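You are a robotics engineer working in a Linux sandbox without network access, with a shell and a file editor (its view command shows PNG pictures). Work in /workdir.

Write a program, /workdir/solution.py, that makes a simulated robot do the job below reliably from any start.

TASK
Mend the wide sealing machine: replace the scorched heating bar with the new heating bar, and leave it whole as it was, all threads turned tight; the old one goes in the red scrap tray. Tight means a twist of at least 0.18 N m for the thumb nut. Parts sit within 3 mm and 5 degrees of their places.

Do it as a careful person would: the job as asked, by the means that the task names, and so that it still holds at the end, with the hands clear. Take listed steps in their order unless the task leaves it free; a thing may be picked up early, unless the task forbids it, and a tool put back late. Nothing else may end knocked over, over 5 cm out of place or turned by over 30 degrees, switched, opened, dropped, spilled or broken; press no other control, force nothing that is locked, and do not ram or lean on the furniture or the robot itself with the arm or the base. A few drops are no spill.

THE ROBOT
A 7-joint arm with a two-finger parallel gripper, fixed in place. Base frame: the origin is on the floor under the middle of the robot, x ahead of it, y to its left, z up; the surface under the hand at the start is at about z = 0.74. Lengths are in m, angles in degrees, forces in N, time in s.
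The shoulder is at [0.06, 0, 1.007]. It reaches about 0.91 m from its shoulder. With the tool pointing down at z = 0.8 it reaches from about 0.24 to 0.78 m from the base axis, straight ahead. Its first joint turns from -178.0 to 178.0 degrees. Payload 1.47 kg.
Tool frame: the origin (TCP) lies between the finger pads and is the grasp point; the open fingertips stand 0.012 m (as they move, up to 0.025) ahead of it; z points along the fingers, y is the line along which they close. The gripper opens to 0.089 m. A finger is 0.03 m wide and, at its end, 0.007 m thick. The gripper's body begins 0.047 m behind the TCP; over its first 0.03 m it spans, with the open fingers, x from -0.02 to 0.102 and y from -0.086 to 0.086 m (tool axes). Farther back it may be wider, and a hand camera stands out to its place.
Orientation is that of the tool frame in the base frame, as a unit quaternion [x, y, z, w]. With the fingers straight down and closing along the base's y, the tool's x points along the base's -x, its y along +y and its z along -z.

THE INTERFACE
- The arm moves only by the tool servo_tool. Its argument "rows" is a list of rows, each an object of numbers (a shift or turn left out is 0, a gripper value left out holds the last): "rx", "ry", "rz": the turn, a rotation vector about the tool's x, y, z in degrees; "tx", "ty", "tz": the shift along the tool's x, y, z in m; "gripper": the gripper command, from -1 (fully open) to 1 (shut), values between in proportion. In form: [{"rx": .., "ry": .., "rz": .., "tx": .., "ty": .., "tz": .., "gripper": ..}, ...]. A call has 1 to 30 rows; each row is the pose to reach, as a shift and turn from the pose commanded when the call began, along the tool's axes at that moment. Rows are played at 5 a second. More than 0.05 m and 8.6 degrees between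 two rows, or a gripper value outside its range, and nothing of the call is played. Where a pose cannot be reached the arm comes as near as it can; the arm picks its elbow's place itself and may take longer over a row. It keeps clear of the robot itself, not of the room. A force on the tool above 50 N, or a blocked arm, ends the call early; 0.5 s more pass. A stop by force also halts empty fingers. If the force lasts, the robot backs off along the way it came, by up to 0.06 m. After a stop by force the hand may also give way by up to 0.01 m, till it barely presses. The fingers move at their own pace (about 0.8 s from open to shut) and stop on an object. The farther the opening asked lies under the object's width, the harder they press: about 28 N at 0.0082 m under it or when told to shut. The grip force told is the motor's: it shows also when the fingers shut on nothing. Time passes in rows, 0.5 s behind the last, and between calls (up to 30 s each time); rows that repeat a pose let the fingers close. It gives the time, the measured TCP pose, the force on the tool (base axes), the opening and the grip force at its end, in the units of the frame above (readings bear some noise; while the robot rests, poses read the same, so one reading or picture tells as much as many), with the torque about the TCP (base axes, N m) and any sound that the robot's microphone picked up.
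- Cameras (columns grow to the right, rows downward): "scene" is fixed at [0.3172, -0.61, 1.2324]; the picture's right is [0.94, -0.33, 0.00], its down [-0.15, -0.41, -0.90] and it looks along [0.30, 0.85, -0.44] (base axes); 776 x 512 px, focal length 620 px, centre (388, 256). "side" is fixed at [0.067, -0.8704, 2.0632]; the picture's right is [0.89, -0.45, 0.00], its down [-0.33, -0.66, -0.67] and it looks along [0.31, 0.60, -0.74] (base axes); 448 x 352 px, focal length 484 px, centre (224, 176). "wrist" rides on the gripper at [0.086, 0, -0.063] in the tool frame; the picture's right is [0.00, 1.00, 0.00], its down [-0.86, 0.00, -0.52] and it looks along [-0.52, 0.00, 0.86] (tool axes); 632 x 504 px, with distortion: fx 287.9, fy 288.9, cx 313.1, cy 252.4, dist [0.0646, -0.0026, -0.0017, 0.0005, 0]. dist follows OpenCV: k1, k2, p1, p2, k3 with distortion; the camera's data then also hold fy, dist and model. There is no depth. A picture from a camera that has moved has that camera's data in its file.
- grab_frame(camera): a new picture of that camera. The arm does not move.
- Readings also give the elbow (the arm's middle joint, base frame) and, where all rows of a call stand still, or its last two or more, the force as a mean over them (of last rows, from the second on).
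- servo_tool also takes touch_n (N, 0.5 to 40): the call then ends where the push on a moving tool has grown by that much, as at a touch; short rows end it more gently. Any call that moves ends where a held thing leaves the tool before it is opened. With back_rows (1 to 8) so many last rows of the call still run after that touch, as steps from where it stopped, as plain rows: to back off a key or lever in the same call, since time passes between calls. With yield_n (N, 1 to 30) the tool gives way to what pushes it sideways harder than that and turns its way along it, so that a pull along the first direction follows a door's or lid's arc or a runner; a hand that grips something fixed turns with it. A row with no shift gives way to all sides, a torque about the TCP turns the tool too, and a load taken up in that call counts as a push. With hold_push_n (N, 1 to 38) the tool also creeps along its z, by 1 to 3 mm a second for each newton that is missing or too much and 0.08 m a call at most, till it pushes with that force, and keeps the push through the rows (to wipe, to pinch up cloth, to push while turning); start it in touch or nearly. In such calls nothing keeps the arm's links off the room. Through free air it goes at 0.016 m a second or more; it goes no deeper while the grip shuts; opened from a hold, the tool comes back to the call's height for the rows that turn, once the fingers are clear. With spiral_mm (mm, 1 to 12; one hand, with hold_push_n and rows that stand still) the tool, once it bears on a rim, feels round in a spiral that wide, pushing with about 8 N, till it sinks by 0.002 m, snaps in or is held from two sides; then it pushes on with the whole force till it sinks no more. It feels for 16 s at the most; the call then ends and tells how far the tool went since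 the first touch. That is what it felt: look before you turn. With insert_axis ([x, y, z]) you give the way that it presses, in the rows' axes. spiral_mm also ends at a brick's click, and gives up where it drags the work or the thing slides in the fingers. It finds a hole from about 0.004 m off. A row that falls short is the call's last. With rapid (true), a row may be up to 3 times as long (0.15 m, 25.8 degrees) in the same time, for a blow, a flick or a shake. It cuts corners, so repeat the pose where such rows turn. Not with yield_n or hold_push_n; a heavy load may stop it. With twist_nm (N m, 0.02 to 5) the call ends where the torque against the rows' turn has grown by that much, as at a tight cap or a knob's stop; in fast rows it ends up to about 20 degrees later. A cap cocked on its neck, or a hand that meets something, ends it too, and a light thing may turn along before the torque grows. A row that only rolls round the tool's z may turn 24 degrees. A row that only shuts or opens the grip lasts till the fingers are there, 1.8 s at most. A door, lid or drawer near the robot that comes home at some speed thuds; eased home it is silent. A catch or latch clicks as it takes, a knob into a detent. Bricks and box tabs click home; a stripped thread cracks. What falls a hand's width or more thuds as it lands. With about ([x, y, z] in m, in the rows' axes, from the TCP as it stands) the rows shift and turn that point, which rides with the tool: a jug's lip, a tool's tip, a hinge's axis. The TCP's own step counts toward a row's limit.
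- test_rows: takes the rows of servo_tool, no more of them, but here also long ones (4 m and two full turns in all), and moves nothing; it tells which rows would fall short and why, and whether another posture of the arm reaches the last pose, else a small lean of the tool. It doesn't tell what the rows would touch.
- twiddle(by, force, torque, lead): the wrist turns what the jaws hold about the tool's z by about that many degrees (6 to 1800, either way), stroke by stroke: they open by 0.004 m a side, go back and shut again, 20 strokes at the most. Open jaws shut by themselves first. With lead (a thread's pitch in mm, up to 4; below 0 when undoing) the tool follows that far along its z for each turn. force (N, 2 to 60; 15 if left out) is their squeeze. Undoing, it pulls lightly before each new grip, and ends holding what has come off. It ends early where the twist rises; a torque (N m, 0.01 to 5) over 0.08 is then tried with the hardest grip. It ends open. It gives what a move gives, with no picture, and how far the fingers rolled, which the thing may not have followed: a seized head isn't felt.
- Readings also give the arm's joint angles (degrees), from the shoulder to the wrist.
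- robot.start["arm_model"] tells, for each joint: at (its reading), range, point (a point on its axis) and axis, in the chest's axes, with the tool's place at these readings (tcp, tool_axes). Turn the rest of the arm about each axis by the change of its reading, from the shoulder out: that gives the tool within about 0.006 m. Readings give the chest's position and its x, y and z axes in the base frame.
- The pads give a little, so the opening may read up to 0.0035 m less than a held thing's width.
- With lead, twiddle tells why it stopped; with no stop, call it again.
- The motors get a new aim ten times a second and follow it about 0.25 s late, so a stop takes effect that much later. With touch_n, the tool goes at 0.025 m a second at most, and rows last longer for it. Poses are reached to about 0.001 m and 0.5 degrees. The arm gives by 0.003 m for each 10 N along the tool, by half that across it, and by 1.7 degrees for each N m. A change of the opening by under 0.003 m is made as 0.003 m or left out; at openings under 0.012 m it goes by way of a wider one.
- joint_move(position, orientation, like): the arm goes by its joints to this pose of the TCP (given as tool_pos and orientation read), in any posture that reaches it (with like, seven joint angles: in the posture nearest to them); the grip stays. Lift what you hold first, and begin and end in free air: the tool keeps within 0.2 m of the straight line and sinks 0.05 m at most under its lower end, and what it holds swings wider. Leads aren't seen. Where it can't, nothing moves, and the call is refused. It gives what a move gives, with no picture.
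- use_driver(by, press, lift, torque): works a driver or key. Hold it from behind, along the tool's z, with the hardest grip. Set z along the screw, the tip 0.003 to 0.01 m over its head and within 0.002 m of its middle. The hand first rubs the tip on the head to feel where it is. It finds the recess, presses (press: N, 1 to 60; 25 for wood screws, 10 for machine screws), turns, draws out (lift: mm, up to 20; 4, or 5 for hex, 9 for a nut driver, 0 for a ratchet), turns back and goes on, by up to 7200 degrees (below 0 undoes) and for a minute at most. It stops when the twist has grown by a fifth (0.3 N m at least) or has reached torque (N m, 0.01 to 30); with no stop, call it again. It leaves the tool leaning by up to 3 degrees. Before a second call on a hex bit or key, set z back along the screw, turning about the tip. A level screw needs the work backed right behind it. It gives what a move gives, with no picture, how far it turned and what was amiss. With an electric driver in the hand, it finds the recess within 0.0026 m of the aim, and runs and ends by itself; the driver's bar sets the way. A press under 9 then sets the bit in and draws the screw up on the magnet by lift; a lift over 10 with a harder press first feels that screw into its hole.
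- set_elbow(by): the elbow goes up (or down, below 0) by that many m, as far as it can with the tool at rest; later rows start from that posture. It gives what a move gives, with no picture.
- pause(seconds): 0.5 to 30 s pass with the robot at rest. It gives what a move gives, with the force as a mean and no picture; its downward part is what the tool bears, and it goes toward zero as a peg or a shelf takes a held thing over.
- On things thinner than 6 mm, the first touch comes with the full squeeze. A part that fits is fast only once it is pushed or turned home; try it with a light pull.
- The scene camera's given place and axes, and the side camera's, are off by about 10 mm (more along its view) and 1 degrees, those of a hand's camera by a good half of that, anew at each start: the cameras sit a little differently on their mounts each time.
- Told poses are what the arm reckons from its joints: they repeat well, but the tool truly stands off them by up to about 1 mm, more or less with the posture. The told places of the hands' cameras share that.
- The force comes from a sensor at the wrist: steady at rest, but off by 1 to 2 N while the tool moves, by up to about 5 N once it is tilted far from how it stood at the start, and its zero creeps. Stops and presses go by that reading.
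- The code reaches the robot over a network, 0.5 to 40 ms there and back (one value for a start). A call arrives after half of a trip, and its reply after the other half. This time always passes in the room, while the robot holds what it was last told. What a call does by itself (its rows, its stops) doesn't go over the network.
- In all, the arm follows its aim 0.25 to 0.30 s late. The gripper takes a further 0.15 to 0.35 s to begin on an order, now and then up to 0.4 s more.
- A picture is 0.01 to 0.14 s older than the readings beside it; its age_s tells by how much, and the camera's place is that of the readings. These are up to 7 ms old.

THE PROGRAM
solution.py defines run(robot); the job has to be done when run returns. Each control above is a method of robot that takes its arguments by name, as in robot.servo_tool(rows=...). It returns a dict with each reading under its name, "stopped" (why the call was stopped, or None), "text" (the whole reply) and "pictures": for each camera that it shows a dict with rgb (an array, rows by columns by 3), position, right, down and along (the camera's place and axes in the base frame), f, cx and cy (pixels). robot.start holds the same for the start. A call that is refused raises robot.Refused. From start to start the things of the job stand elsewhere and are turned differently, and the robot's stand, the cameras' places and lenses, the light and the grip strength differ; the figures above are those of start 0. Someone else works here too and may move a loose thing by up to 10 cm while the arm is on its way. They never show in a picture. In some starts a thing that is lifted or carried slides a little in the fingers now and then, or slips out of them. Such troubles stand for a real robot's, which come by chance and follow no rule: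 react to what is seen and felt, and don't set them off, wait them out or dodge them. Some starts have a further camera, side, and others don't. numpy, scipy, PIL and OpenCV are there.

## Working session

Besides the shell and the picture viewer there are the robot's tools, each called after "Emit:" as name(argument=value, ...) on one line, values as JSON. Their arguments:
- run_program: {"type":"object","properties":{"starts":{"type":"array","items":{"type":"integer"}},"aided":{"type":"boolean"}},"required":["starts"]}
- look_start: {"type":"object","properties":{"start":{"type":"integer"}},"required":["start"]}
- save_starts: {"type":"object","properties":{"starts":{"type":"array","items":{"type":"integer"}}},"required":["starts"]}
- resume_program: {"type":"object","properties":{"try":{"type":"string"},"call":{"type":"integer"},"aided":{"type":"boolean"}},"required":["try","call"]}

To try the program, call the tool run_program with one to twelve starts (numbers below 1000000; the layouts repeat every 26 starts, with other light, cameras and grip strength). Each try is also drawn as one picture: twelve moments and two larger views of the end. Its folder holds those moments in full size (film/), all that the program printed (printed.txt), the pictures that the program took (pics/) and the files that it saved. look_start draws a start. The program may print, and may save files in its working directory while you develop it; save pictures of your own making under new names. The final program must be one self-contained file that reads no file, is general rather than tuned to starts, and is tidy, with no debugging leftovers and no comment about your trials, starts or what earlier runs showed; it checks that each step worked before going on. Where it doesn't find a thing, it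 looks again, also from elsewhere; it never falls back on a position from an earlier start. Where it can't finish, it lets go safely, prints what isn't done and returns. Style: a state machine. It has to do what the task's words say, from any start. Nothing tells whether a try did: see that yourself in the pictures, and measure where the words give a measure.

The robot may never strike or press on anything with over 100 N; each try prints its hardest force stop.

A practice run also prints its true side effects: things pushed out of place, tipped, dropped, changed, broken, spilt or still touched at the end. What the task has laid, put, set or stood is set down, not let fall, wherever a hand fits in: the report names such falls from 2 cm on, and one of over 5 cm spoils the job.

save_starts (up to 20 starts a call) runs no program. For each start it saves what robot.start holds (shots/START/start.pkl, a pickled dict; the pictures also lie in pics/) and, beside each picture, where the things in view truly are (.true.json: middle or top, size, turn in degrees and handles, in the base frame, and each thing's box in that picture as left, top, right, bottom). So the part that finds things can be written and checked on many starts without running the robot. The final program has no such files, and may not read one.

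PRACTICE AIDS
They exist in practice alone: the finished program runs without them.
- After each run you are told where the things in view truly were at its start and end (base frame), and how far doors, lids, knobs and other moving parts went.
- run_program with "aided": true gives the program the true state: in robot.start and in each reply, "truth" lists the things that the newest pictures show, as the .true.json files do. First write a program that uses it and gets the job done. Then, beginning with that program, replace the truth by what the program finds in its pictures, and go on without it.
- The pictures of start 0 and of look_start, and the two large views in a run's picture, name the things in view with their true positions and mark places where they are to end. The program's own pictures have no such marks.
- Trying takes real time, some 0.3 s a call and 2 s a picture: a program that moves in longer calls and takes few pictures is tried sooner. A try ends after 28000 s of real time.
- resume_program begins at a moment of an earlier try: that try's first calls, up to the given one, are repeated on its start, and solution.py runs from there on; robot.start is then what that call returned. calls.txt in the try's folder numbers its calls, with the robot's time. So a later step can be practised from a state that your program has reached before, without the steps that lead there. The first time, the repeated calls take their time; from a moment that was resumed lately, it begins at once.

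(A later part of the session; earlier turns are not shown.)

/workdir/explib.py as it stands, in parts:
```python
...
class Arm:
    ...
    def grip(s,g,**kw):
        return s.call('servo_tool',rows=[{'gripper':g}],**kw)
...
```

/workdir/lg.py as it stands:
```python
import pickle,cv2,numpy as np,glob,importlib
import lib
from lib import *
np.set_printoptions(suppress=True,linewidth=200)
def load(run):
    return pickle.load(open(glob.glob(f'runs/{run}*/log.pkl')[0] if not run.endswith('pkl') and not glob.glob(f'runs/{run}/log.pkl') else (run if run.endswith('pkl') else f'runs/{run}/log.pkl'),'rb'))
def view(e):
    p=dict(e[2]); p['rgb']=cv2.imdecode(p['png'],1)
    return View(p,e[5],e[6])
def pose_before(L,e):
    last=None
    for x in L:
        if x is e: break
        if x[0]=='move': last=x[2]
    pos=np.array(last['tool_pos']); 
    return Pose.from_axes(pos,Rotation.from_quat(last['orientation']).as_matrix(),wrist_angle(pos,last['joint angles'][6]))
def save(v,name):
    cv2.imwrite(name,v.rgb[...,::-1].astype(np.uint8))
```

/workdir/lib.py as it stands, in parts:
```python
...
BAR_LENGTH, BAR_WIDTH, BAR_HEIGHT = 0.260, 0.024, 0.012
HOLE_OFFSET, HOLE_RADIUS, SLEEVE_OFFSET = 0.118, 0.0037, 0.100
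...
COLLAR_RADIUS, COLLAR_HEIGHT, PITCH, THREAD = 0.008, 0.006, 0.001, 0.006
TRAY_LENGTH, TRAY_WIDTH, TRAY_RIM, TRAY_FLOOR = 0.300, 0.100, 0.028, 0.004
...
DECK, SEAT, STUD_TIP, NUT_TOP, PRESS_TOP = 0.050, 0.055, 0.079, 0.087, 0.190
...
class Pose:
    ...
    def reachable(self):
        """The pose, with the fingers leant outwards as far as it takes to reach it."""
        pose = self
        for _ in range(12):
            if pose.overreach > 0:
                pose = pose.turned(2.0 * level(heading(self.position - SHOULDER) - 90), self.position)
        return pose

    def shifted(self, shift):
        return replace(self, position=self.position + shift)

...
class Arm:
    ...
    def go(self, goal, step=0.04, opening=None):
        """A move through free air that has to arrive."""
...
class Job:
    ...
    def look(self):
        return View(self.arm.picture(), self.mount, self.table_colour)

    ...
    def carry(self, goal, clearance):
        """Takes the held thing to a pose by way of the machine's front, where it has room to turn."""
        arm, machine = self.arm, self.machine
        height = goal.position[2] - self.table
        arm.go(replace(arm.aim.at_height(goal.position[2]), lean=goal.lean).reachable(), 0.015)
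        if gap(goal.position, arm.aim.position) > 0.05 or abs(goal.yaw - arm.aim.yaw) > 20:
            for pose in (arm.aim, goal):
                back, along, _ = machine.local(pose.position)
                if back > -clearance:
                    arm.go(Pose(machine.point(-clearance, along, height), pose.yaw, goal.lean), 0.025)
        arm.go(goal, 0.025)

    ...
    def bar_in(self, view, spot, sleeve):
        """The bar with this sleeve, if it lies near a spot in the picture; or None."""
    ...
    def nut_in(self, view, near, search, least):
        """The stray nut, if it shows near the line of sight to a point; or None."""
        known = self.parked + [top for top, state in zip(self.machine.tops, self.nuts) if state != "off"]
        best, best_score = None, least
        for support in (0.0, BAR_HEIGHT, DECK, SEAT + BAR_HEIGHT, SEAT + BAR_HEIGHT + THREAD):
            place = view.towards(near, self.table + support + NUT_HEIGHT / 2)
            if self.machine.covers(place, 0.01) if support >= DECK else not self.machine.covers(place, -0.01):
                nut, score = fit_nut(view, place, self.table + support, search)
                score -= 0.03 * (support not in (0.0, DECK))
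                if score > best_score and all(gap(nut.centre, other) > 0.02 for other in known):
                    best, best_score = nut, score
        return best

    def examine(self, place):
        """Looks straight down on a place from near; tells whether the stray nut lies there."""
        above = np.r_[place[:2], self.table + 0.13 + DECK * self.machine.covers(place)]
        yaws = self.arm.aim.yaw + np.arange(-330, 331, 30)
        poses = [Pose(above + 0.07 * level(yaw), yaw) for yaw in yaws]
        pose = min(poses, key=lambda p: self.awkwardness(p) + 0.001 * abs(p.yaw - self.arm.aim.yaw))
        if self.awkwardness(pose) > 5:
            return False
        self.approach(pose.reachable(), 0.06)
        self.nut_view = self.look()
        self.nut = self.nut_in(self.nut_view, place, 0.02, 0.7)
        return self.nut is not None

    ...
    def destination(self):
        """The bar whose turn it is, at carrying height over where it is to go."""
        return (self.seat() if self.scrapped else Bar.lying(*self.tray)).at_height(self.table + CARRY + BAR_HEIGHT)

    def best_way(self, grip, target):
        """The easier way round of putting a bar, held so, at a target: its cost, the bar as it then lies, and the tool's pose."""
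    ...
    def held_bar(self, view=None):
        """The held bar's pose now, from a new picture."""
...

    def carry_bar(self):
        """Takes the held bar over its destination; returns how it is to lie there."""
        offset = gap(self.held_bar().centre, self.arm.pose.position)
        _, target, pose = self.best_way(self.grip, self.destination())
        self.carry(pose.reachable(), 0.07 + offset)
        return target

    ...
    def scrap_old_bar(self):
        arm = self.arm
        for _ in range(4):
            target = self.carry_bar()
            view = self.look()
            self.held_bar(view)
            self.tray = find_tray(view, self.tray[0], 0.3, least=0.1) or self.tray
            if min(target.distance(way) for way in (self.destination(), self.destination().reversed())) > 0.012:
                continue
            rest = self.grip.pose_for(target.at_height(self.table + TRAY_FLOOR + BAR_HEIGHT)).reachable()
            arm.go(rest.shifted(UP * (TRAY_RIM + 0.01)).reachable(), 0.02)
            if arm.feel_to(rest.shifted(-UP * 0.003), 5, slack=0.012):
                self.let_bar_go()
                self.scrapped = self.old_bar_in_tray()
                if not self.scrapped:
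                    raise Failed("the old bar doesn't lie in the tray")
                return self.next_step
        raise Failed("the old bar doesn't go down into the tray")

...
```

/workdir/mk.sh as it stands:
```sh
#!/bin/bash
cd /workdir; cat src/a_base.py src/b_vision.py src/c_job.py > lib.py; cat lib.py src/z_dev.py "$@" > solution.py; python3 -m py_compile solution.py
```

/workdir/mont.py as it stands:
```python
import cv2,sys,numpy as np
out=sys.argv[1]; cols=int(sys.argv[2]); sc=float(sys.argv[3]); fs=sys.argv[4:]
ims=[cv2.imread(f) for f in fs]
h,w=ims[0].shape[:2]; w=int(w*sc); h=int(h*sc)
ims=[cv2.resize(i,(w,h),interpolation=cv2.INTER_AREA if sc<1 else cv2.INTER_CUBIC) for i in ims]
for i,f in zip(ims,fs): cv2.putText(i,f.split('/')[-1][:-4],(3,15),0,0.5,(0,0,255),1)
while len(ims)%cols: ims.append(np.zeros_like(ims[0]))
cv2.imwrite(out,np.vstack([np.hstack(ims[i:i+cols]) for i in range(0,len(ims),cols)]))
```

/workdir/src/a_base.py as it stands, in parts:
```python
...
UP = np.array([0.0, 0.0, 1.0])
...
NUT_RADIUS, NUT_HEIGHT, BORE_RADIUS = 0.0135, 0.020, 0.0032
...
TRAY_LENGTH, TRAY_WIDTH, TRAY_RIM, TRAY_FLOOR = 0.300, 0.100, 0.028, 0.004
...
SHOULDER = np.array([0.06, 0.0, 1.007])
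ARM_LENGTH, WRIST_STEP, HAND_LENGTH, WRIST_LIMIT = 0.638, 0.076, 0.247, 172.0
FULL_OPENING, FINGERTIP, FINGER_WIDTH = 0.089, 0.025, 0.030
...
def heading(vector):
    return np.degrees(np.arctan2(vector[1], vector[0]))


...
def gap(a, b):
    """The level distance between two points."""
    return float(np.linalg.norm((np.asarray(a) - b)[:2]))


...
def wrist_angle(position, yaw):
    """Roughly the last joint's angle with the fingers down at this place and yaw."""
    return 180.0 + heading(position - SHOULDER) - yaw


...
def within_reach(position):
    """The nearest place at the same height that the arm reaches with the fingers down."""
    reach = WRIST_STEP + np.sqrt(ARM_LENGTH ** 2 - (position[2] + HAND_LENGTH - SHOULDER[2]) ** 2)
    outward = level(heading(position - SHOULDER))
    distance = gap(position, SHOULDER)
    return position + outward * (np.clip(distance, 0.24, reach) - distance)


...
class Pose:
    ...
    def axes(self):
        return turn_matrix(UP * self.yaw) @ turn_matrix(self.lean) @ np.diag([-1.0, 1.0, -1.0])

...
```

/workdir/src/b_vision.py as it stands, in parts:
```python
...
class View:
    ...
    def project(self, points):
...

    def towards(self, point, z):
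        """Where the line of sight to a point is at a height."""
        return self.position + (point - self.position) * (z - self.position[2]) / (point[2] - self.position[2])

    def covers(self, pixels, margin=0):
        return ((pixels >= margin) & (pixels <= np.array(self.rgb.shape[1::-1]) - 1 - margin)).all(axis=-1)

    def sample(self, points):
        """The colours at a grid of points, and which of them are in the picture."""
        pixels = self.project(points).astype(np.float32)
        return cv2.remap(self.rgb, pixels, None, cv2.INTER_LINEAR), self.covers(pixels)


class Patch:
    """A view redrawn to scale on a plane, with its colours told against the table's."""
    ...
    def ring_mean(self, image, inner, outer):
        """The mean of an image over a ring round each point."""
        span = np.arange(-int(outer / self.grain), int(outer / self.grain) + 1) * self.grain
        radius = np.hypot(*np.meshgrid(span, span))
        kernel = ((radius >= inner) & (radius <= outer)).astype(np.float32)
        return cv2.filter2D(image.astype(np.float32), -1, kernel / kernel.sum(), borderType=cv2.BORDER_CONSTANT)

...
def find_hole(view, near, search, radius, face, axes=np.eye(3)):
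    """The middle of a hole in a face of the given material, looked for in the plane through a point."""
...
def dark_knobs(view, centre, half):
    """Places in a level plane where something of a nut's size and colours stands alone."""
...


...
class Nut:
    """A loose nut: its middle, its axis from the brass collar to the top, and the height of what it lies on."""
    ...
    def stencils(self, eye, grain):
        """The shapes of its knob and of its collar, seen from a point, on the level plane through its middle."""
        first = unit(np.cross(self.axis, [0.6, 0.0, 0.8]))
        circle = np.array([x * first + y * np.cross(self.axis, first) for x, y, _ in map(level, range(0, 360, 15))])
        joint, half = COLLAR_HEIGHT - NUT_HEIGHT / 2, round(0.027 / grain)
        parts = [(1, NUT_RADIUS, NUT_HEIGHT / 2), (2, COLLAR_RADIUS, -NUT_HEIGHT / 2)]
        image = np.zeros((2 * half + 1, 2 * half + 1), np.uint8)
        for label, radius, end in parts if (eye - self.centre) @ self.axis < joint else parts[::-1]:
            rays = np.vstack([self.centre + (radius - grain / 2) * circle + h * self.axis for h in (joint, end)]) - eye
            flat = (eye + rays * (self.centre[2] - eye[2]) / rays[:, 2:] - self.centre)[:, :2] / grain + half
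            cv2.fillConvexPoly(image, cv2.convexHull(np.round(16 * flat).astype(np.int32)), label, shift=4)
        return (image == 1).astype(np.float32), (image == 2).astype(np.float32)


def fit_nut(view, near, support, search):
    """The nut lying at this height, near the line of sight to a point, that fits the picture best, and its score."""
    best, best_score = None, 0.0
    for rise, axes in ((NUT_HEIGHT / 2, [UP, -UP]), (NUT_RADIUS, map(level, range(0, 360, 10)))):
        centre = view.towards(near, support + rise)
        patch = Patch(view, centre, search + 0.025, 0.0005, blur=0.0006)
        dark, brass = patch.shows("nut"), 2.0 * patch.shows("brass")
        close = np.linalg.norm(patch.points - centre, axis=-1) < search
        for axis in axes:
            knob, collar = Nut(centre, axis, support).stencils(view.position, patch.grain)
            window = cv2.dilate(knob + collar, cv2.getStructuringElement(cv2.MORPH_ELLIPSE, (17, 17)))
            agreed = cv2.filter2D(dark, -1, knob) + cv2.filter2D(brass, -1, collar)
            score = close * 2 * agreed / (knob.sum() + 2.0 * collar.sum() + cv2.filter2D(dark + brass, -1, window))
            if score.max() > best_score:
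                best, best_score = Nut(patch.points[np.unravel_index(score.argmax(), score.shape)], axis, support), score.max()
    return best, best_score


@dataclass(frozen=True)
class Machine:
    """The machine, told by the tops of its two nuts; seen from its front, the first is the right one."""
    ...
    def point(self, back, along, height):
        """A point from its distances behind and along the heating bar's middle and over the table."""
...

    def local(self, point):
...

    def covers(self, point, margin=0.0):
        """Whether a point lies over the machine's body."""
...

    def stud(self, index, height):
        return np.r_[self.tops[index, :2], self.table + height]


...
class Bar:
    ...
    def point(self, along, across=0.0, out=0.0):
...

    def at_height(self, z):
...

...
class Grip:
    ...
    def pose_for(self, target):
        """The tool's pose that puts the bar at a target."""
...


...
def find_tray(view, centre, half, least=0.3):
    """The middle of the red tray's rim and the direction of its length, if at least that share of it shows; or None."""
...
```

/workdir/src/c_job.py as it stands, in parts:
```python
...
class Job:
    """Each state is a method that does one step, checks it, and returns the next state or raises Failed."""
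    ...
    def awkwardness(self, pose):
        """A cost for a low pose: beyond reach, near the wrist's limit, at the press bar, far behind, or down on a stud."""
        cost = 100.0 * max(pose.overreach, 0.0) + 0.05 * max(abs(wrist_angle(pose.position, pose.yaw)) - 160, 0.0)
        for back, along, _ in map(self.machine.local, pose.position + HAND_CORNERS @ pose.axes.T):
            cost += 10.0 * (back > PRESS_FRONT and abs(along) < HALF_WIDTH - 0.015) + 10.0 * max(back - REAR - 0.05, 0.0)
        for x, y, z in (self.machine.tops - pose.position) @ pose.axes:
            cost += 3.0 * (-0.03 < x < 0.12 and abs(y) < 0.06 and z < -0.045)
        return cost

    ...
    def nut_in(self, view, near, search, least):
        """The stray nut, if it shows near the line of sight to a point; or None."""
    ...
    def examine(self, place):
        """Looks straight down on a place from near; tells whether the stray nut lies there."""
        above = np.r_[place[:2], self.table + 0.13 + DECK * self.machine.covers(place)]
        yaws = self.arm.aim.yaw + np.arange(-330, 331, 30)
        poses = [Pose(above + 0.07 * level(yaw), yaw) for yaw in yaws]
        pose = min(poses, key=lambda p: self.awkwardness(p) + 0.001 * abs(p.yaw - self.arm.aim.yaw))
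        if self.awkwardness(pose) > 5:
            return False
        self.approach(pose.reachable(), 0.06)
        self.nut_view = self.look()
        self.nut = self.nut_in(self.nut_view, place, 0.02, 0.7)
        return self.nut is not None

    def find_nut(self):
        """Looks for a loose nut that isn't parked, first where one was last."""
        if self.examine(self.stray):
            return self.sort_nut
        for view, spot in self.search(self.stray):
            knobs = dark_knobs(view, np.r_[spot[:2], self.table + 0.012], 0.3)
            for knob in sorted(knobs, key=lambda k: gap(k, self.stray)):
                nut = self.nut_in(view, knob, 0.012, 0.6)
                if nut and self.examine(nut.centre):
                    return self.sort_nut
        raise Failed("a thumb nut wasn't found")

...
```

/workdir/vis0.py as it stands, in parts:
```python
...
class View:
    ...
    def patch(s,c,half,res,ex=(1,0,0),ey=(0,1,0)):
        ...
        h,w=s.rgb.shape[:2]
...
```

View /workdir/v/m.png

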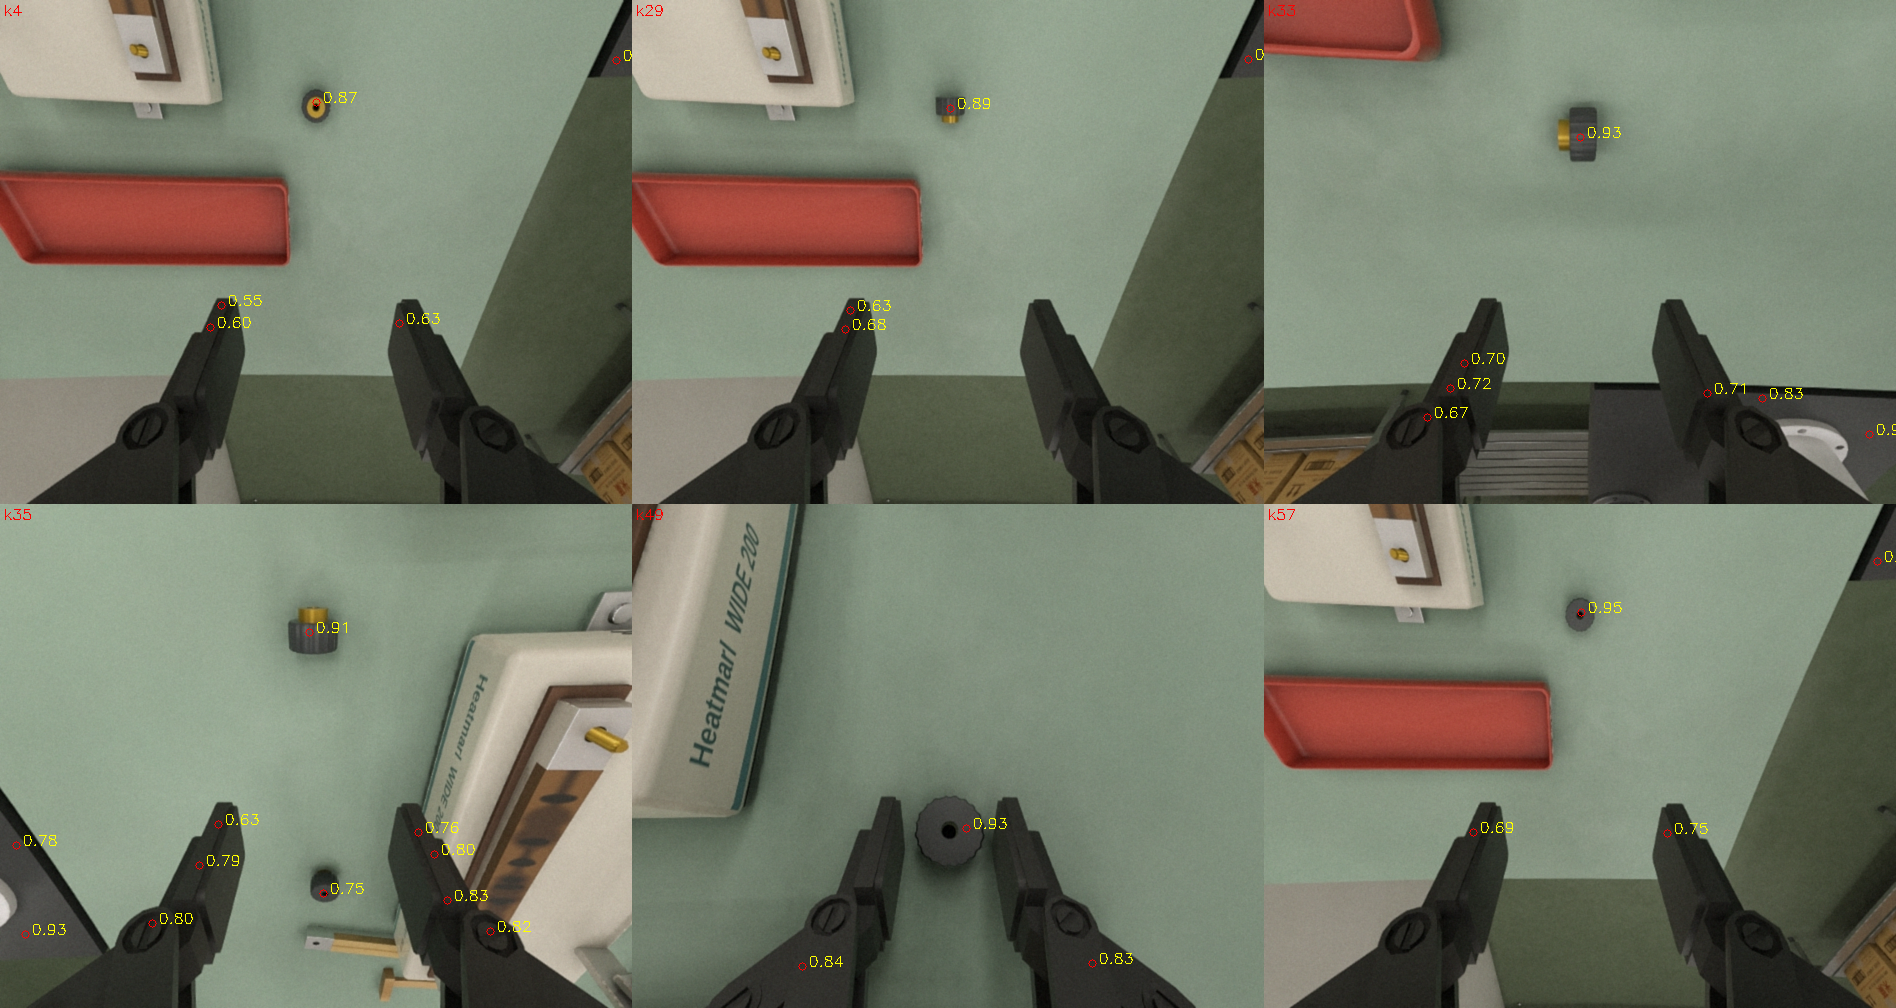

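```bash
cd /workdir && python3 - <<'EOF'
v=open('src/b_vision.py').read()
old=v[v.index("            window = cv2.dilate(knob + collar"):v.index("            if score.max() > best_score:\n                best, best_score = Nut(")]
new='''            window = cv2.dilate(knob + collar, cv2.getStructuringElement(cv2.MORPH_ELLIPSE, (27, 27)))
            agreed = cv2.filter2D(dark, -1, knob) + cv2.filter2D(brass, -1, collar)
            shown = cv2.filter2D(dark + ~patch.seen, -1, window) + cv2.filter2D(brass, -1, knob + collar)
            score = close * 2 * agreed / (knob.sum() + 2.0 * collar.sum() + shown)
'''
v=v.replace(old,new)
v=v.replace("round(0.027 / grain)","round(0.03 / grain)").replace("patch = Patch(view, centre, search + 0.025, 0.0005, blur=0.0006)","patch = Patch(view, centre, search + 0.028, 0.0005, blur=0.0006)")
open('src/b_vision.py','w').write(v)
s=open('src/c_job.py').read()
s=s.replace('''            knobs = dark_knobs(view, np.r_[spot[:2], self.table + 0.012], 0.3)
            for knob in sorted(knobs, key=lambda k: gap(k, self.stray)):
                nut = self.nut_in(view, knob, 0.012, 0.6)
''','''            knobs = dark_knobs(view, np.r_[spot[:2], self.table + 0.012], 0.3)
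            for knob in sorted(filter(view.clear_of_fingers, knobs), key=lambda k: gap(k, self.stray)):
                nut = self.nut_in(view, knob, 0.012, 0.68)
''').replace("self.nut_in(self.nut_view, place, 0.02, 0.7)","self.nut_in(self.nut_view, place, 0.02, 0.72)")
open('src/c_job.py','w').write(s)
v=open('src/b_vision.py').read()
v=v.replace('''    def sample(self, points):''','''    def clear_of_fingers(self, point):
        _, down, along = (point - self.position) @ self.axes
        return down < 0.12 * along

    def sample(self, points):''')
open('src/b_vision.py','w').write(v)
EOF
./mk.sh; cat > t3.py <<'EOF'
from lg import *
import time,lib
def mkjob(e):
    j=Job.__new__(Job); j.mount=e[5]; j.table_colour=e[6]; j.machine=Machine(e[7]); j.parked=[]; j.nuts=['off','off']; j.blocked=[]; return j
_f=lib.fit_nut; S=[]
def f(*a):
    r=_f(*a); S.append(r[1]); return r
lib.fit_nut=f
if __name__=='__main__':
  for run in ('013_start0','012_start1','012_start2','012_start3','012_start4','012_start5'):
    L=load(run)
    for e in L:
        if e[0]=='pic' and 'dist' in e[2] and e[7] is not None and (run[2]=='3' or any(n in e[3] for n in('locate_tray','locate_bar','free_spot','inspect'))):
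            v=view(e); j=mkjob(e); out=[]
            if v.position[2]<0.9: continue
            ks=dark_knobs(v,np.r_[v.position[:2]+0.2*v.axes[:2,2],j.table+0.012],0.3)
            for k in filter(v.clear_of_fingers,ks):
                S.clear(); n=j.nut_in(v,k,0.012,0.3)
                if n:
                    d=min([np.linalg.norm(n.centre-t['centre']) for t in e[4] if t['name']=='thumb nut'] or [9])
                    out.append(f'{max(S):.2f}/{d*1000:.0f}/{n.support-j.table:.3f}/{n.axis[2]:.0f}')
            print(run,e[1],out)
EOF
python3 t3.py
```

```text
013_start0 4 ['0.51/243/0.000/0', '0.87/1/0.000/-1']
013_start0 6 ['0.91/1/0.000/-1']
013_start0 27 ['0.90/1/0.000/0']
013_start0 29 ['0.53/242/0.000/0', '0.89/1/0.000/0']
013_start0 31 ['0.91/1/0.000/0']
013_start0 33 ['0.93/1/0.000/0']
013_start0 35 ['0.90/1/0.000/0']
013_start0 55 ['0.95/2/0.000/1']
013_start0 57 ['0.95/1/0.000/1', '0.57/243/0.000/0']
012_start1 35 ['0.63/88/0.000/0']
012_start1 37 ['0.40/22/0.050/1', '0.46/280/0.000/0']
012_start1 39 ['0.92/20/0.050/1', '0.52/111/0.000/1', '0.65/375/0.000/0']
012_start1 90 ['0.94/20/0.050/1']
012_start1 139 ['0.67/176/0.000/0']
012_start1 158 ['0.53/471/0.000/0', '0.43/390/0.000/0']
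012_start1 299 ['0.90/17/0.050/1', '0.78/318/0.000/1', '0.76/305/0.000/0']
012_start2 67 []
012_start2 69 ['0.78/93/0.000/1', '0.44/299/0.000/0', '0.47/308/0.000/0']
012_start2 71 ['0.94/21/0.050/1', '0.77/379/0.000/1', '0.58/109/0.000/0']
012_start2 120 ['0.96/21/0.050/1', '0.67/328/0.000/0']
012_start2 169 []
012_start2 189 ['0.43/429/0.000/0', '0.54/238/0.000/1']
012_start2 331 ['0.91/18/0.050/1', '0.77/312/0.000/0', '0.77/303/0.000/0', '0.76/312/0.000/0']
012_start3 34 ['0.68/87/0.000/1', '0.50/97/0.000/0']
012_start3 36 ['0.39/167/0.000/0', '0.41/21/0.050/1', '0.58/297/0.000/0', '0.42/216/0.000/0']
012_start3 38 ['0.93/19/0.050/1', '0.74/381/0.000/0', '0.44/189/0.000/0']
012_start3 87 ['0.94/2/0.067/1', '0.67/350/0.000/0', '0.62/218/0.000/0', '0.51/92/0.000/0']
012_start3 136 ['0.60/174/0.000/0']
012_start3 156 ['0.43/338/0.000/0']
012_start3 296 ['0.91/1/0.067/1', '0.80/310/0.000/0', '0.74/300/0.000/0', '0.75/297/0.000/0', '0.63/171/0.000/1']
012_start4 36 []
012_start4 38 ['0.52/91/0.000/0']
012_start4 40 ['0.94/20/0.050/1', '0.75/379/0.000/1', '0.74/380/0.000/1', '0.61/86/0.000/1']
012_start4 89 ['0.95/2/0.067/1', '0.79/327/0.000/1', '0.70/297/0.000/1']
012_start5 36 ['0.80/371/0.000/0', '0.77/372/0.000/0', '0.41/82/0.000/0']
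012_start5 38 ['0.69/88/0.000/1', '0.50/21/0.050/1']
012_start5 40 ['0.92/19/0.050/1', '0.77/369/0.000/1', '0.63/367/0.000/0', '0.56/410/0.000/1', '0.79/434/0.000/1']
012_start5 93 ['0.94/19/0.050/1', '0.80/277/0.000/1']
012_start5 142 ['0.88/4/0.000/0', '0.72/173/0.000/1']
```

```bash
cd /workdir && cat > t4.py <<'EOF'
from t3 import *
ims=[]
for run in ('012_start1','012_start2','012_start3','012_start5'):
    L=load(run)
    for e in L:
        if e[0]=='pic' and e[7] is not None and any(n in e[3] for n in('scrap_old_bar','inspect','take_old_bar')):
            v=view(e); j=mkjob(e)
            tr=[t['centre'] for t in e[4] if t['name']=='red scrap tray']; ob=[(t['centre'],t['yaw']) for t in e[4] if t['name'].startswith('scor')]
            c=j.machine.point(0.06,0.27,TRAY_RIM)
            t=find_tray(v,c,0.3,least=0.1)
            b=j.bar_in(v,c if 'inspect' in e[3] else j.machine.point(0,0,0),'scorched')
            print(run,e[1],e[3][1:4],tr,t and (t[0].round(3),round(heading(t[1]))),ob,b and (b.centre.round(4),round(heading(b.axes[:,0]),1)))
            f=f'v/k{run[-1]}_{e[1]}.png'; save(v,f); ims.append(f)
import os; os.system('python3 mont.py v/m.png 5 0.6 '+' '.join(ims))
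EOF
python3 t4.py
```

```text
012_start1 145 ['look', 'held_bar', 'scrap_old_bar'] [[0.59, 0.35, 0.754]] None [([0.531, 0.08, 0.837], -90.0)] None
012_start1 150 ['look', 'held_bar', 'scrap_old_bar'] [[0.59, 0.35, 0.754]] (array([0.591, 0.35 , 0.768]), 1) [([0.591, 0.351, 0.838], 1.0)] (array([0.5915, 0.3504, 0.8409]), np.float64(-178.7))
012_start1 151 ['look', 'scrap_old_bar', 'g'] [[0.59, 0.35, 0.754]] (array([0.591, 0.35 , 0.768]), 1) [([0.591, 0.351, 0.838], 1.0)] None
012_start1 299 ['look', 'look_over', 'inspect'] [[0.59, 0.35, 0.754]] None [([0.591, 0.351, 0.75], 1.0)] None
012_start2 175 ['look', 'held_bar', 'scrap_old_bar'] [[0.59, 0.3, 0.754]] None [([0.531, 0.03, 0.837], -90.0)] (array([0.5308, 0.0305, 0.8418]), np.float64(89.9))
012_start2 180 ['look', 'held_bar', 'scrap_old_bar'] [[0.59, 0.3, 0.754]] (array([0.594, 0.301, 0.767]), 1) [([0.591, 0.301, 0.837], -1.0)] None
012_start2 181 ['look', 'scrap_old_bar', 'g'] [[0.59, 0.3, 0.754]] (array([0.531, 0.301, 0.767]), 1) [([0.591, 0.301, 0.837], -1.0)] None
012_start2 331 ['look', 'look_over', 'inspect'] [[0.59, 0.3, 0.754]] None [([0.592, 0.302, 0.75], -1.0)] None
012_start3 142 ['look', 'held_bar', 'scrap_old_bar'] [[0.59, 0.3, 0.754]] None [([0.53, 0.031, 0.837], -90.0)] None
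012_start3 147 ['look', 'held_bar', 'scrap_old_bar'] [[0.59, 0.3, 0.754]] (array([0.59 , 0.297, 0.768]), -1) [([0.591, 0.301, 0.837], 1.0)] (array([0.59  , 0.3007, 0.8424]), np.float64(-179.0))
012_start3 148 ['look', 'scrap_old_bar', 'g'] [[0.59, 0.3, 0.754]] (array([0.59 , 0.297, 0.768]), -1) [([0.591, 0.301, 0.836], 1.0)] (array([0.5902, 0.3001, 0.8422]), np.float64(-179.0))
012_start3 296 ['look', 'look_over', 'inspect'] [[0.59, 0.3, 0.754]] None [([0.591, 0.301, 0.75], 1.0)] None
012_start5 148 ['look', 'held_bar', 'scrap_old_bar'] [[0.69, 0.45, 0.754]] None [([0.63, 0.18, 0.837], -90.0)] None
```

View /workdir/v/m.png

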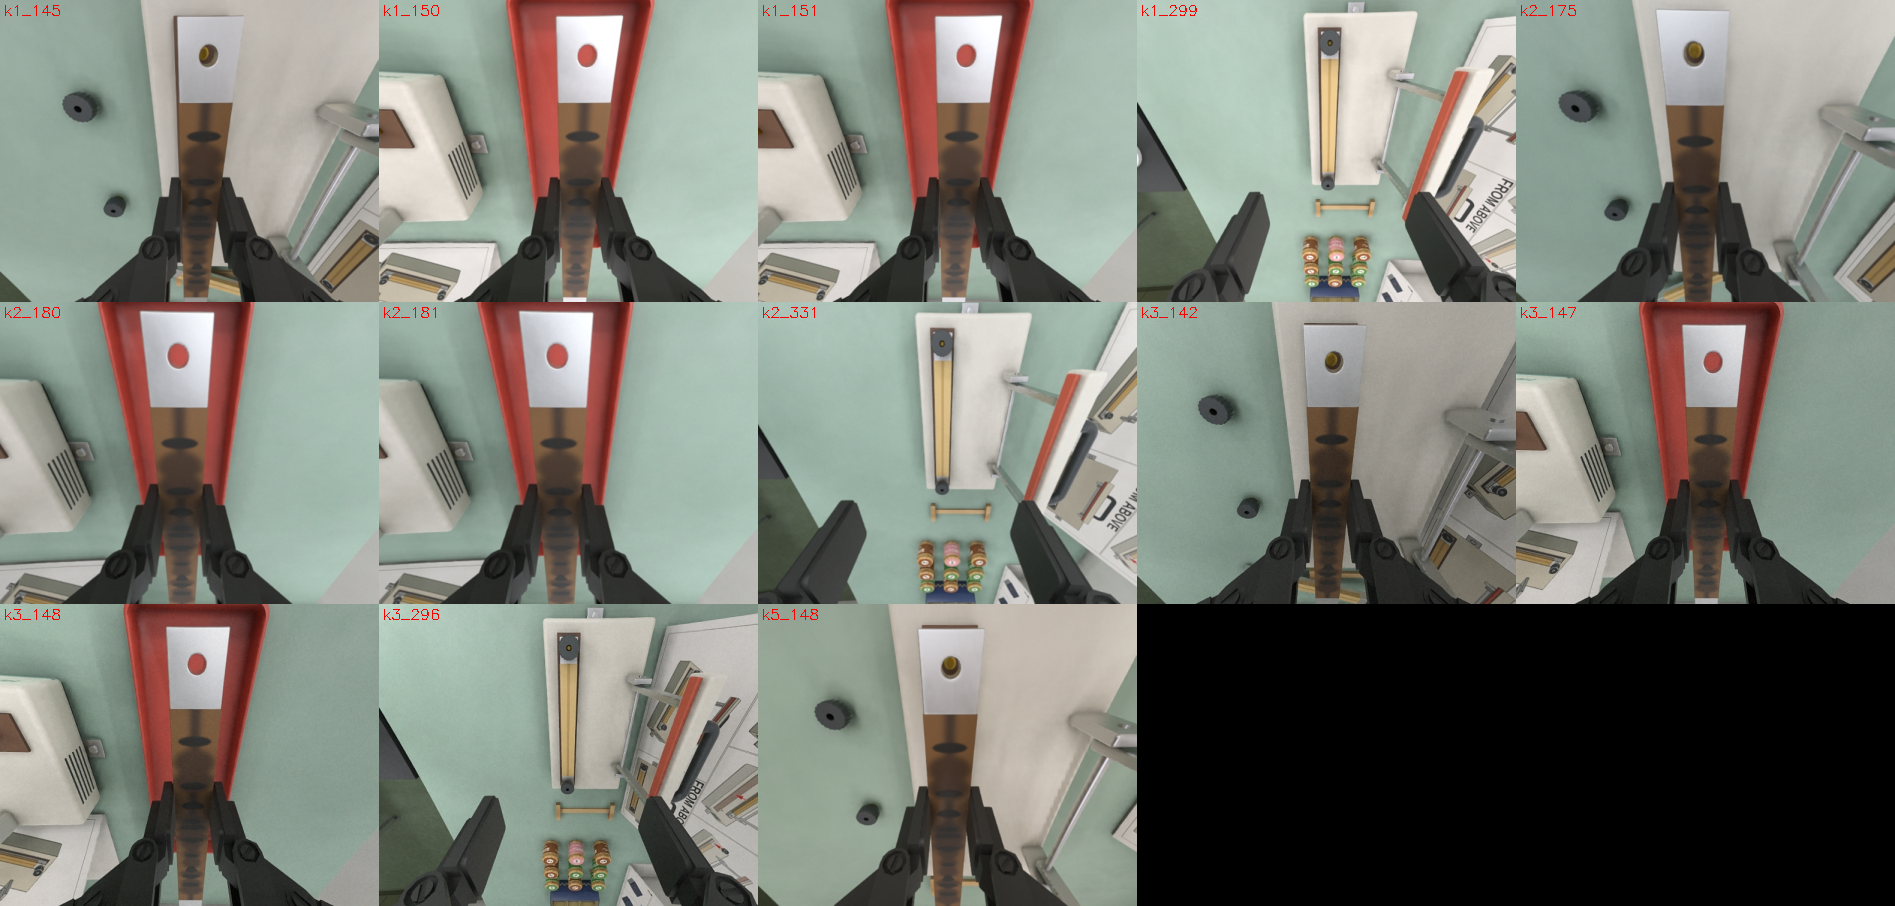

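```bash
cd /workdir && python3 - <<'EOF'
v=open('src/b_vision.py').read()
v=v.replace('''        close = np.linalg.norm(patch.points - centre, axis=-1) < search
''','''        on_ground = patch.ring_mean(sum(map(patch.shows, ("table", "cream", "red"))), 0.019, 0.027) > 0.3
        close = on_ground & (np.linalg.norm(patch.points - centre, axis=-1) < search)
''')
v=v.replace('''    def stud(self, index, height):''','''    def height_at(self, point):
        """The height over the table of what a loose nut would rest on there."""
        back, along, _ = self.local(point)
        if abs(back) < BAR_WIDTH / 2 and abs(along) < BAR_LENGTH / 2:
            return SEAT + BAR_HEIGHT + THREAD * (np.hypot(back, abs(along) - HOLE_OFFSET) < 0.008)
        return DECK * self.covers(point)

    def stud(self, index, height):''')
open('src/b_vision.py','w').write(v)
s=open('src/c_job.py').read()
a=s.index("            place = view.towards(near, self.table + support"); b=s.index("        return best\n\n    def examine")
s=s[:a]+'''            nut, score = fit_nut(view, near, self.table + support, search)
            if nut and all(gap(nut.centre, other) > 0.02 for other in known):
                score -= 4.0 * abs(support - self.machine.height_at(nut.centre))
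                if score > best_score:
                    best, best_score = nut, score
'''+s[b:]
s=s.replace("self.table + 0.13 + DECK * self.machine.covers(place)","self.table + 0.13 + self.machine.height_at(place)")
s=s.replace('''    def carry_bar(self):
        """Takes the held bar over its destination; returns how it is to lie there."""
        offset = gap(self.held_bar().centre, self.arm.pose.position)
        _, target, pose = self.best_way(self.grip, self.destination())
        self.carry(pose.reachable(), 0.07 + offset)
''','''    def carry_bar(self, short=0.0):
        """Takes the held bar over its destination, or so far towards the camera from it; returns how it is to lie there."""
        offset = gap(self.held_bar().centre, self.arm.pose.position)
        _, target, pose = self.best_way(self.grip, self.destination())
        self.carry(pose.shifted(short * target.axes[:, 0]).reachable(), 0.07 + offset)
''')
s=s.replace('''            target = self.carry_bar()
            view = self.look()
''','''            target = self.carry_bar(short=0.05)
            view = self.look()
''')
s=s.replace('''            rest = self.grip.pose_for(target.at_height(self.table + TRAY_FLOOR + BAR_HEIGHT)).reachable()
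''','''            rest = self.grip.pose_for(target.at_height(self.table + TRAY_FLOOR + BAR_HEIGHT)).reachable()
            arm.go(self.grip.pose_for(target).reachable(), 0.025)
''')
s=s.replace("if gap(goal.position, arm.aim.position) > 0.05 or abs(goal.yaw - arm.aim.yaw) > 20:","if gap(goal.position, arm.aim.position) > 0.06 or abs(goal.yaw - arm.aim.yaw) > 20:")
open('src/c_job.py','w').write(s)
v=open('src/b_vision.py').read()
v=v.replace('''    def towards(self, point, z):
        """Where the line of sight to a point is at a height."""
        return self.position + (point - self.position) * (z - self.position[2]) / (point[2] - self.position[2])

''','').replace("centre = view.towards(near, support + rise)","centre = view.position + (near - view.position) * (support + rise - view.position[2]) / (near[2] - view.position[2])")
open('src/b_vision.py','w').write(v)
EOF
./mk.sh; python3 t3.py | head -40; python3 -m pyflakes lib.py 2>&1 | head
```

```text
013_start0 4 ['0.51/243/0.000/0', '0.87/1/0.000/-1']
013_start0 6 ['0.91/1/0.000/-1']
013_start0 27 ['0.90/1/0.000/0']
013_start0 29 ['0.53/242/0.000/0', '0.89/1/0.000/0']
013_start0 31 ['0.91/1/0.000/0']
013_start0 33 ['0.93/1/0.000/0']
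013_start0 35 ['0.90/1/0.000/0']
013_start0 55 ['0.95/2/0.000/1']
013_start0 57 ['0.95/1/0.000/1', '0.56/241/0.000/0']
012_start1 35 ['0.63/88/0.000/0']
012_start1 37 ['0.48/22/0.050/1', '0.46/280/0.000/0']
012_start1 39 ['0.92/7/0.073/1', '0.52/111/0.000/1', '0.63/369/0.000/1']
012_start1 90 ['0.94/8/0.073/1']
012_start1 139 ['0.67/176/0.000/0']
012_start1 158 ['0.53/471/0.000/0', '0.43/390/0.000/0']
012_start1 299 ['0.90/6/0.073/1', '0.78/318/0.000/1', '0.76/305/0.000/0']
012_start2 67 []
012_start2 69 ['0.78/93/0.000/1', '0.44/299/0.000/0', '0.47/308/0.000/0']
012_start2 71 ['0.94/7/0.073/1', '0.75/376/0.000/1', '0.58/109/0.000/0']
012_start2 120 ['0.96/21/0.050/1', '0.66/326/0.000/1']
012_start2 169 []
012_start2 189 ['0.43/429/0.000/0', '0.54/238/0.000/1']
012_start2 331 ['0.91/5/0.073/1', '0.77/312/0.000/0', '0.77/303/0.000/0', '0.76/312/0.000/0']
012_start3 34 ['0.68/87/0.000/1', '0.50/95/0.012/1']
012_start3 36 ['0.38/163/0.000/1', '0.48/21/0.050/1', '0.58/297/0.000/0', '0.42/216/0.000/0']
012_start3 38 ['0.93/8/0.073/1', '0.69/372/0.000/1', '0.44/189/0.000/0']
012_start3 87 ['0.94/8/0.073/1', '0.67/347/0.000/1', '0.60/219/0.000/1', '0.51/92/0.000/0']
012_start3 136 ['0.60/174/0.000/0']
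012_start3 156 ['0.43/335/0.000/0']
012_start3 296 ['0.91/6/0.073/1', '0.80/310/0.000/0', '0.74/300/0.000/0', '0.75/297/0.000/0', '0.63/171/0.000/1']
012_start4 36 []
012_start4 38 ['0.52/91/0.000/0']
012_start4 40 ['0.94/7/0.073/1', '0.75/377/0.000/1', '0.69/370/0.000/1', '0.61/86/0.000/1']
012_start4 89 ['0.95/8/0.073/1', '0.82/325/0.000/1', '0.70/293/0.000/1']
012_start5 36 ['0.79/369/0.000/1', '0.79/370/0.000/1', '0.41/82/0.000/0']
012_start5 38 ['0.69/88/0.000/1', '0.56/21/0.050/1']
012_start5 40 ['0.92/8/0.073/1', '0.77/369/0.000/1', '0.63/367/0.000/0']
012_start5 93 ['0.94/8/0.073/1', '0.82/277/0.000/1']
012_start5 142 ['0.88/4/0.000/0', '0.72/173/0.000/1']
python3.13: No module named pyflakes
```

```bash
cd /workdir && cat > t5.py <<'EOF'
from t3 import *
ims=[]
for run,n in (('012_start1',299),('012_start2',69),('012_start4',89),('012_start5',36),('012_start5',93),('012_start5',142)):
    L=load(run)
    for e in L:
        if e[0]=='pic' and e[1]==n:
            v=view(e); j=mkjob(e)
            im=v.rgb[...,::-1].astype(np.uint8).copy()
            ks=dark_knobs(v,np.r_[v.position[:2]+0.2*v.axes[:2,2],j.table+0.012],0.3)
            for k in filter(v.clear_of_fingers,ks):
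                S.clear(); nn=j.nut_in(v,k,0.012,0.3)
                p=v.project(k).astype(int); cv2.circle(im,tuple(p),4,(0,0,255),1); cv2.putText(im,f'{max(S or [0]):.2f}',tuple(p+[-40,15]),0,0.5,(255,0,0),2)
            f=f'v/k{run[-1]}_{e[1]}.png'; cv2.imwrite(f,im); ims.append(f)
import os; os.system('python3 mont.py v/m.png 3 0.8 '+' '.join(ims))
EOF
python3 t5.py
```

```text
(no output)
```

View /workdir/v/m.png

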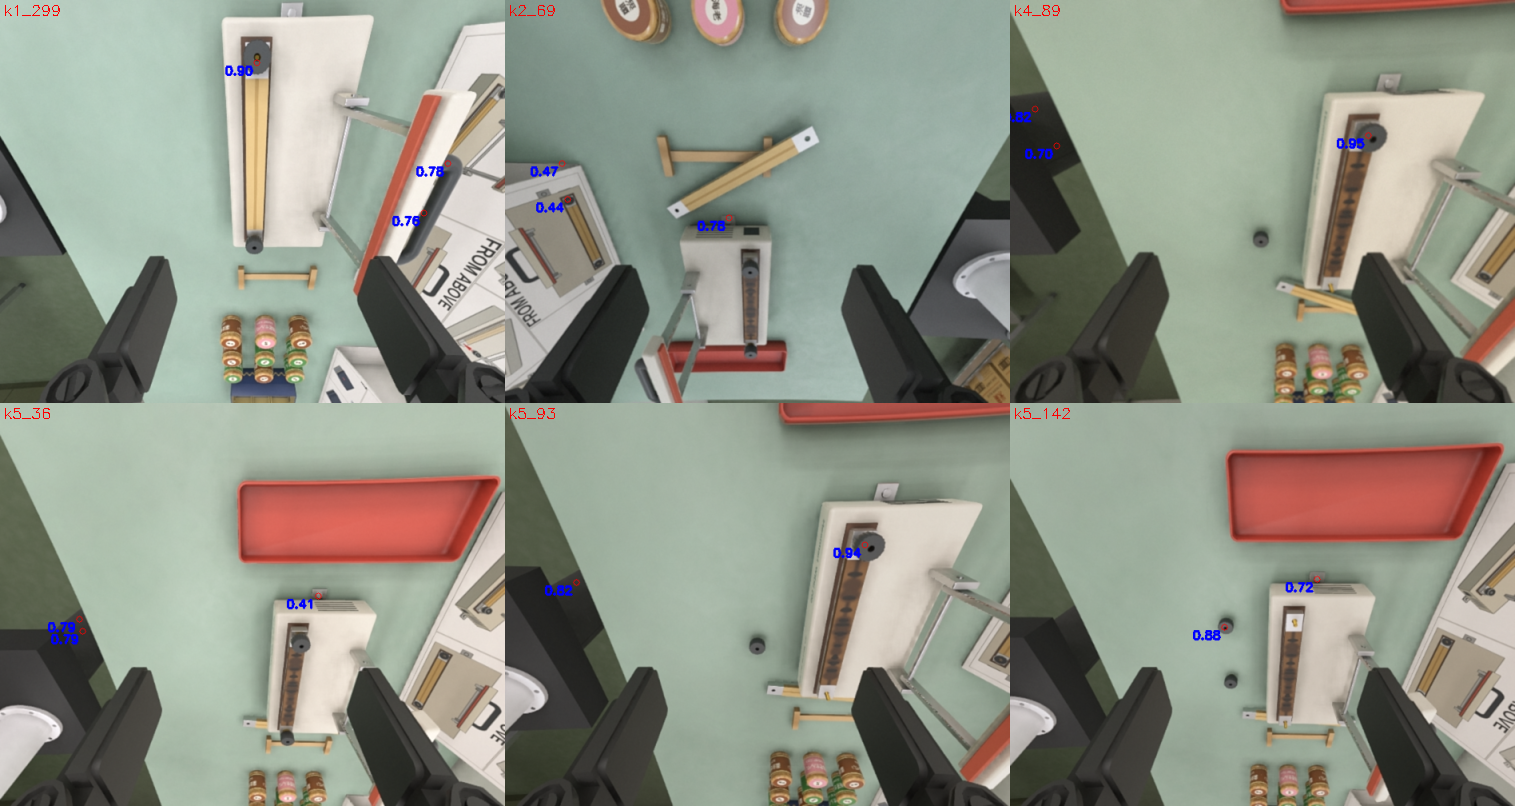

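```bash
cd /workdir && python3 - <<'EOF'
v=open('src/b_vision.py').read()
old=v[v.index("            agreed = cv2.filter2D(dark, -1, knob)"):v.index("            if score.max() > best_score:\n                best, best_score = Nut(")]
new='''            on_knob, on_collar = cv2.filter2D(dark, -1, knob), cv2.filter2D(brass, -1, collar)
            shown = cv2.filter2D(dark + ~patch.seen, -1, window) + cv2.filter2D(brass, -1, knob + collar)
            score = close * 2 * (on_knob + on_collar) / (knob.sum() + 2.0 * collar.sum() + shown)
            score *= (axis[2] > 0.5) | (on_collar > 0.5 * collar.sum())
'''
v=v.replace(old,new)
open('src/b_vision.py','w').write(v)
s=open('src/c_job.py').read()
s=s.replace("nut = self.nut_in(view, knob, 0.012, 0.68)","nut = self.nut_in(view, knob, 0.012, 0.7)")
s=s.replace('''        self.nut = self.nut_in(self.nut_view, place, 0.02, 0.72)
        return self.nut is not None
''','''        self.nut = nut = self.nut_in(self.nut_view, place, 0.02, 0.74)
        if nut and nut.upright:
            return find_hole(self.nut_view, nut.centre + UP * NUT_HEIGHT / 2, 0.004, BORE_RADIUS, "nut") is not None
        return nut is not None
''')
s=s.replace('''        cost = 100.0 * max(pose.overreach, 0.0) + 0.05 * max(abs(wrist_angle(pose.position, pose.yaw)) - 160, 0.0)
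''','''        cost = 100.0 * max(pose.overreach, 0.0) + 10.0 * (gap(pose.position, SHOULDER) < NEAREST)
        cost += 0.05 * max(abs(wrist_angle(pose.position, pose.yaw)) - 160, 0.0)
        cost += 20.0 * (abs(wrist_angle(pose.position, pose.yaw)) > WRIST_LIMIT)
''')
open('src/c_job.py','w').write(s)
a=open('src/a_base.py').read()
a=a.replace("ARM_LENGTH, WRIST_STEP, HAND_LENGTH, WRIST_LIMIT = 0.638, 0.076, 0.247, 172.0","ARM_LENGTH, WRIST_STEP, HAND_LENGTH, NEAREST, WRIST_LIMIT = 0.638, 0.076, 0.247, 0.22, 172.0").replace("np.clip(distance, 0.24, reach)","np.clip(distance, NEAREST, reach)")
open('src/a_base.py','w').write(a)
EOF
./mk.sh
```

```text
(no output)
```

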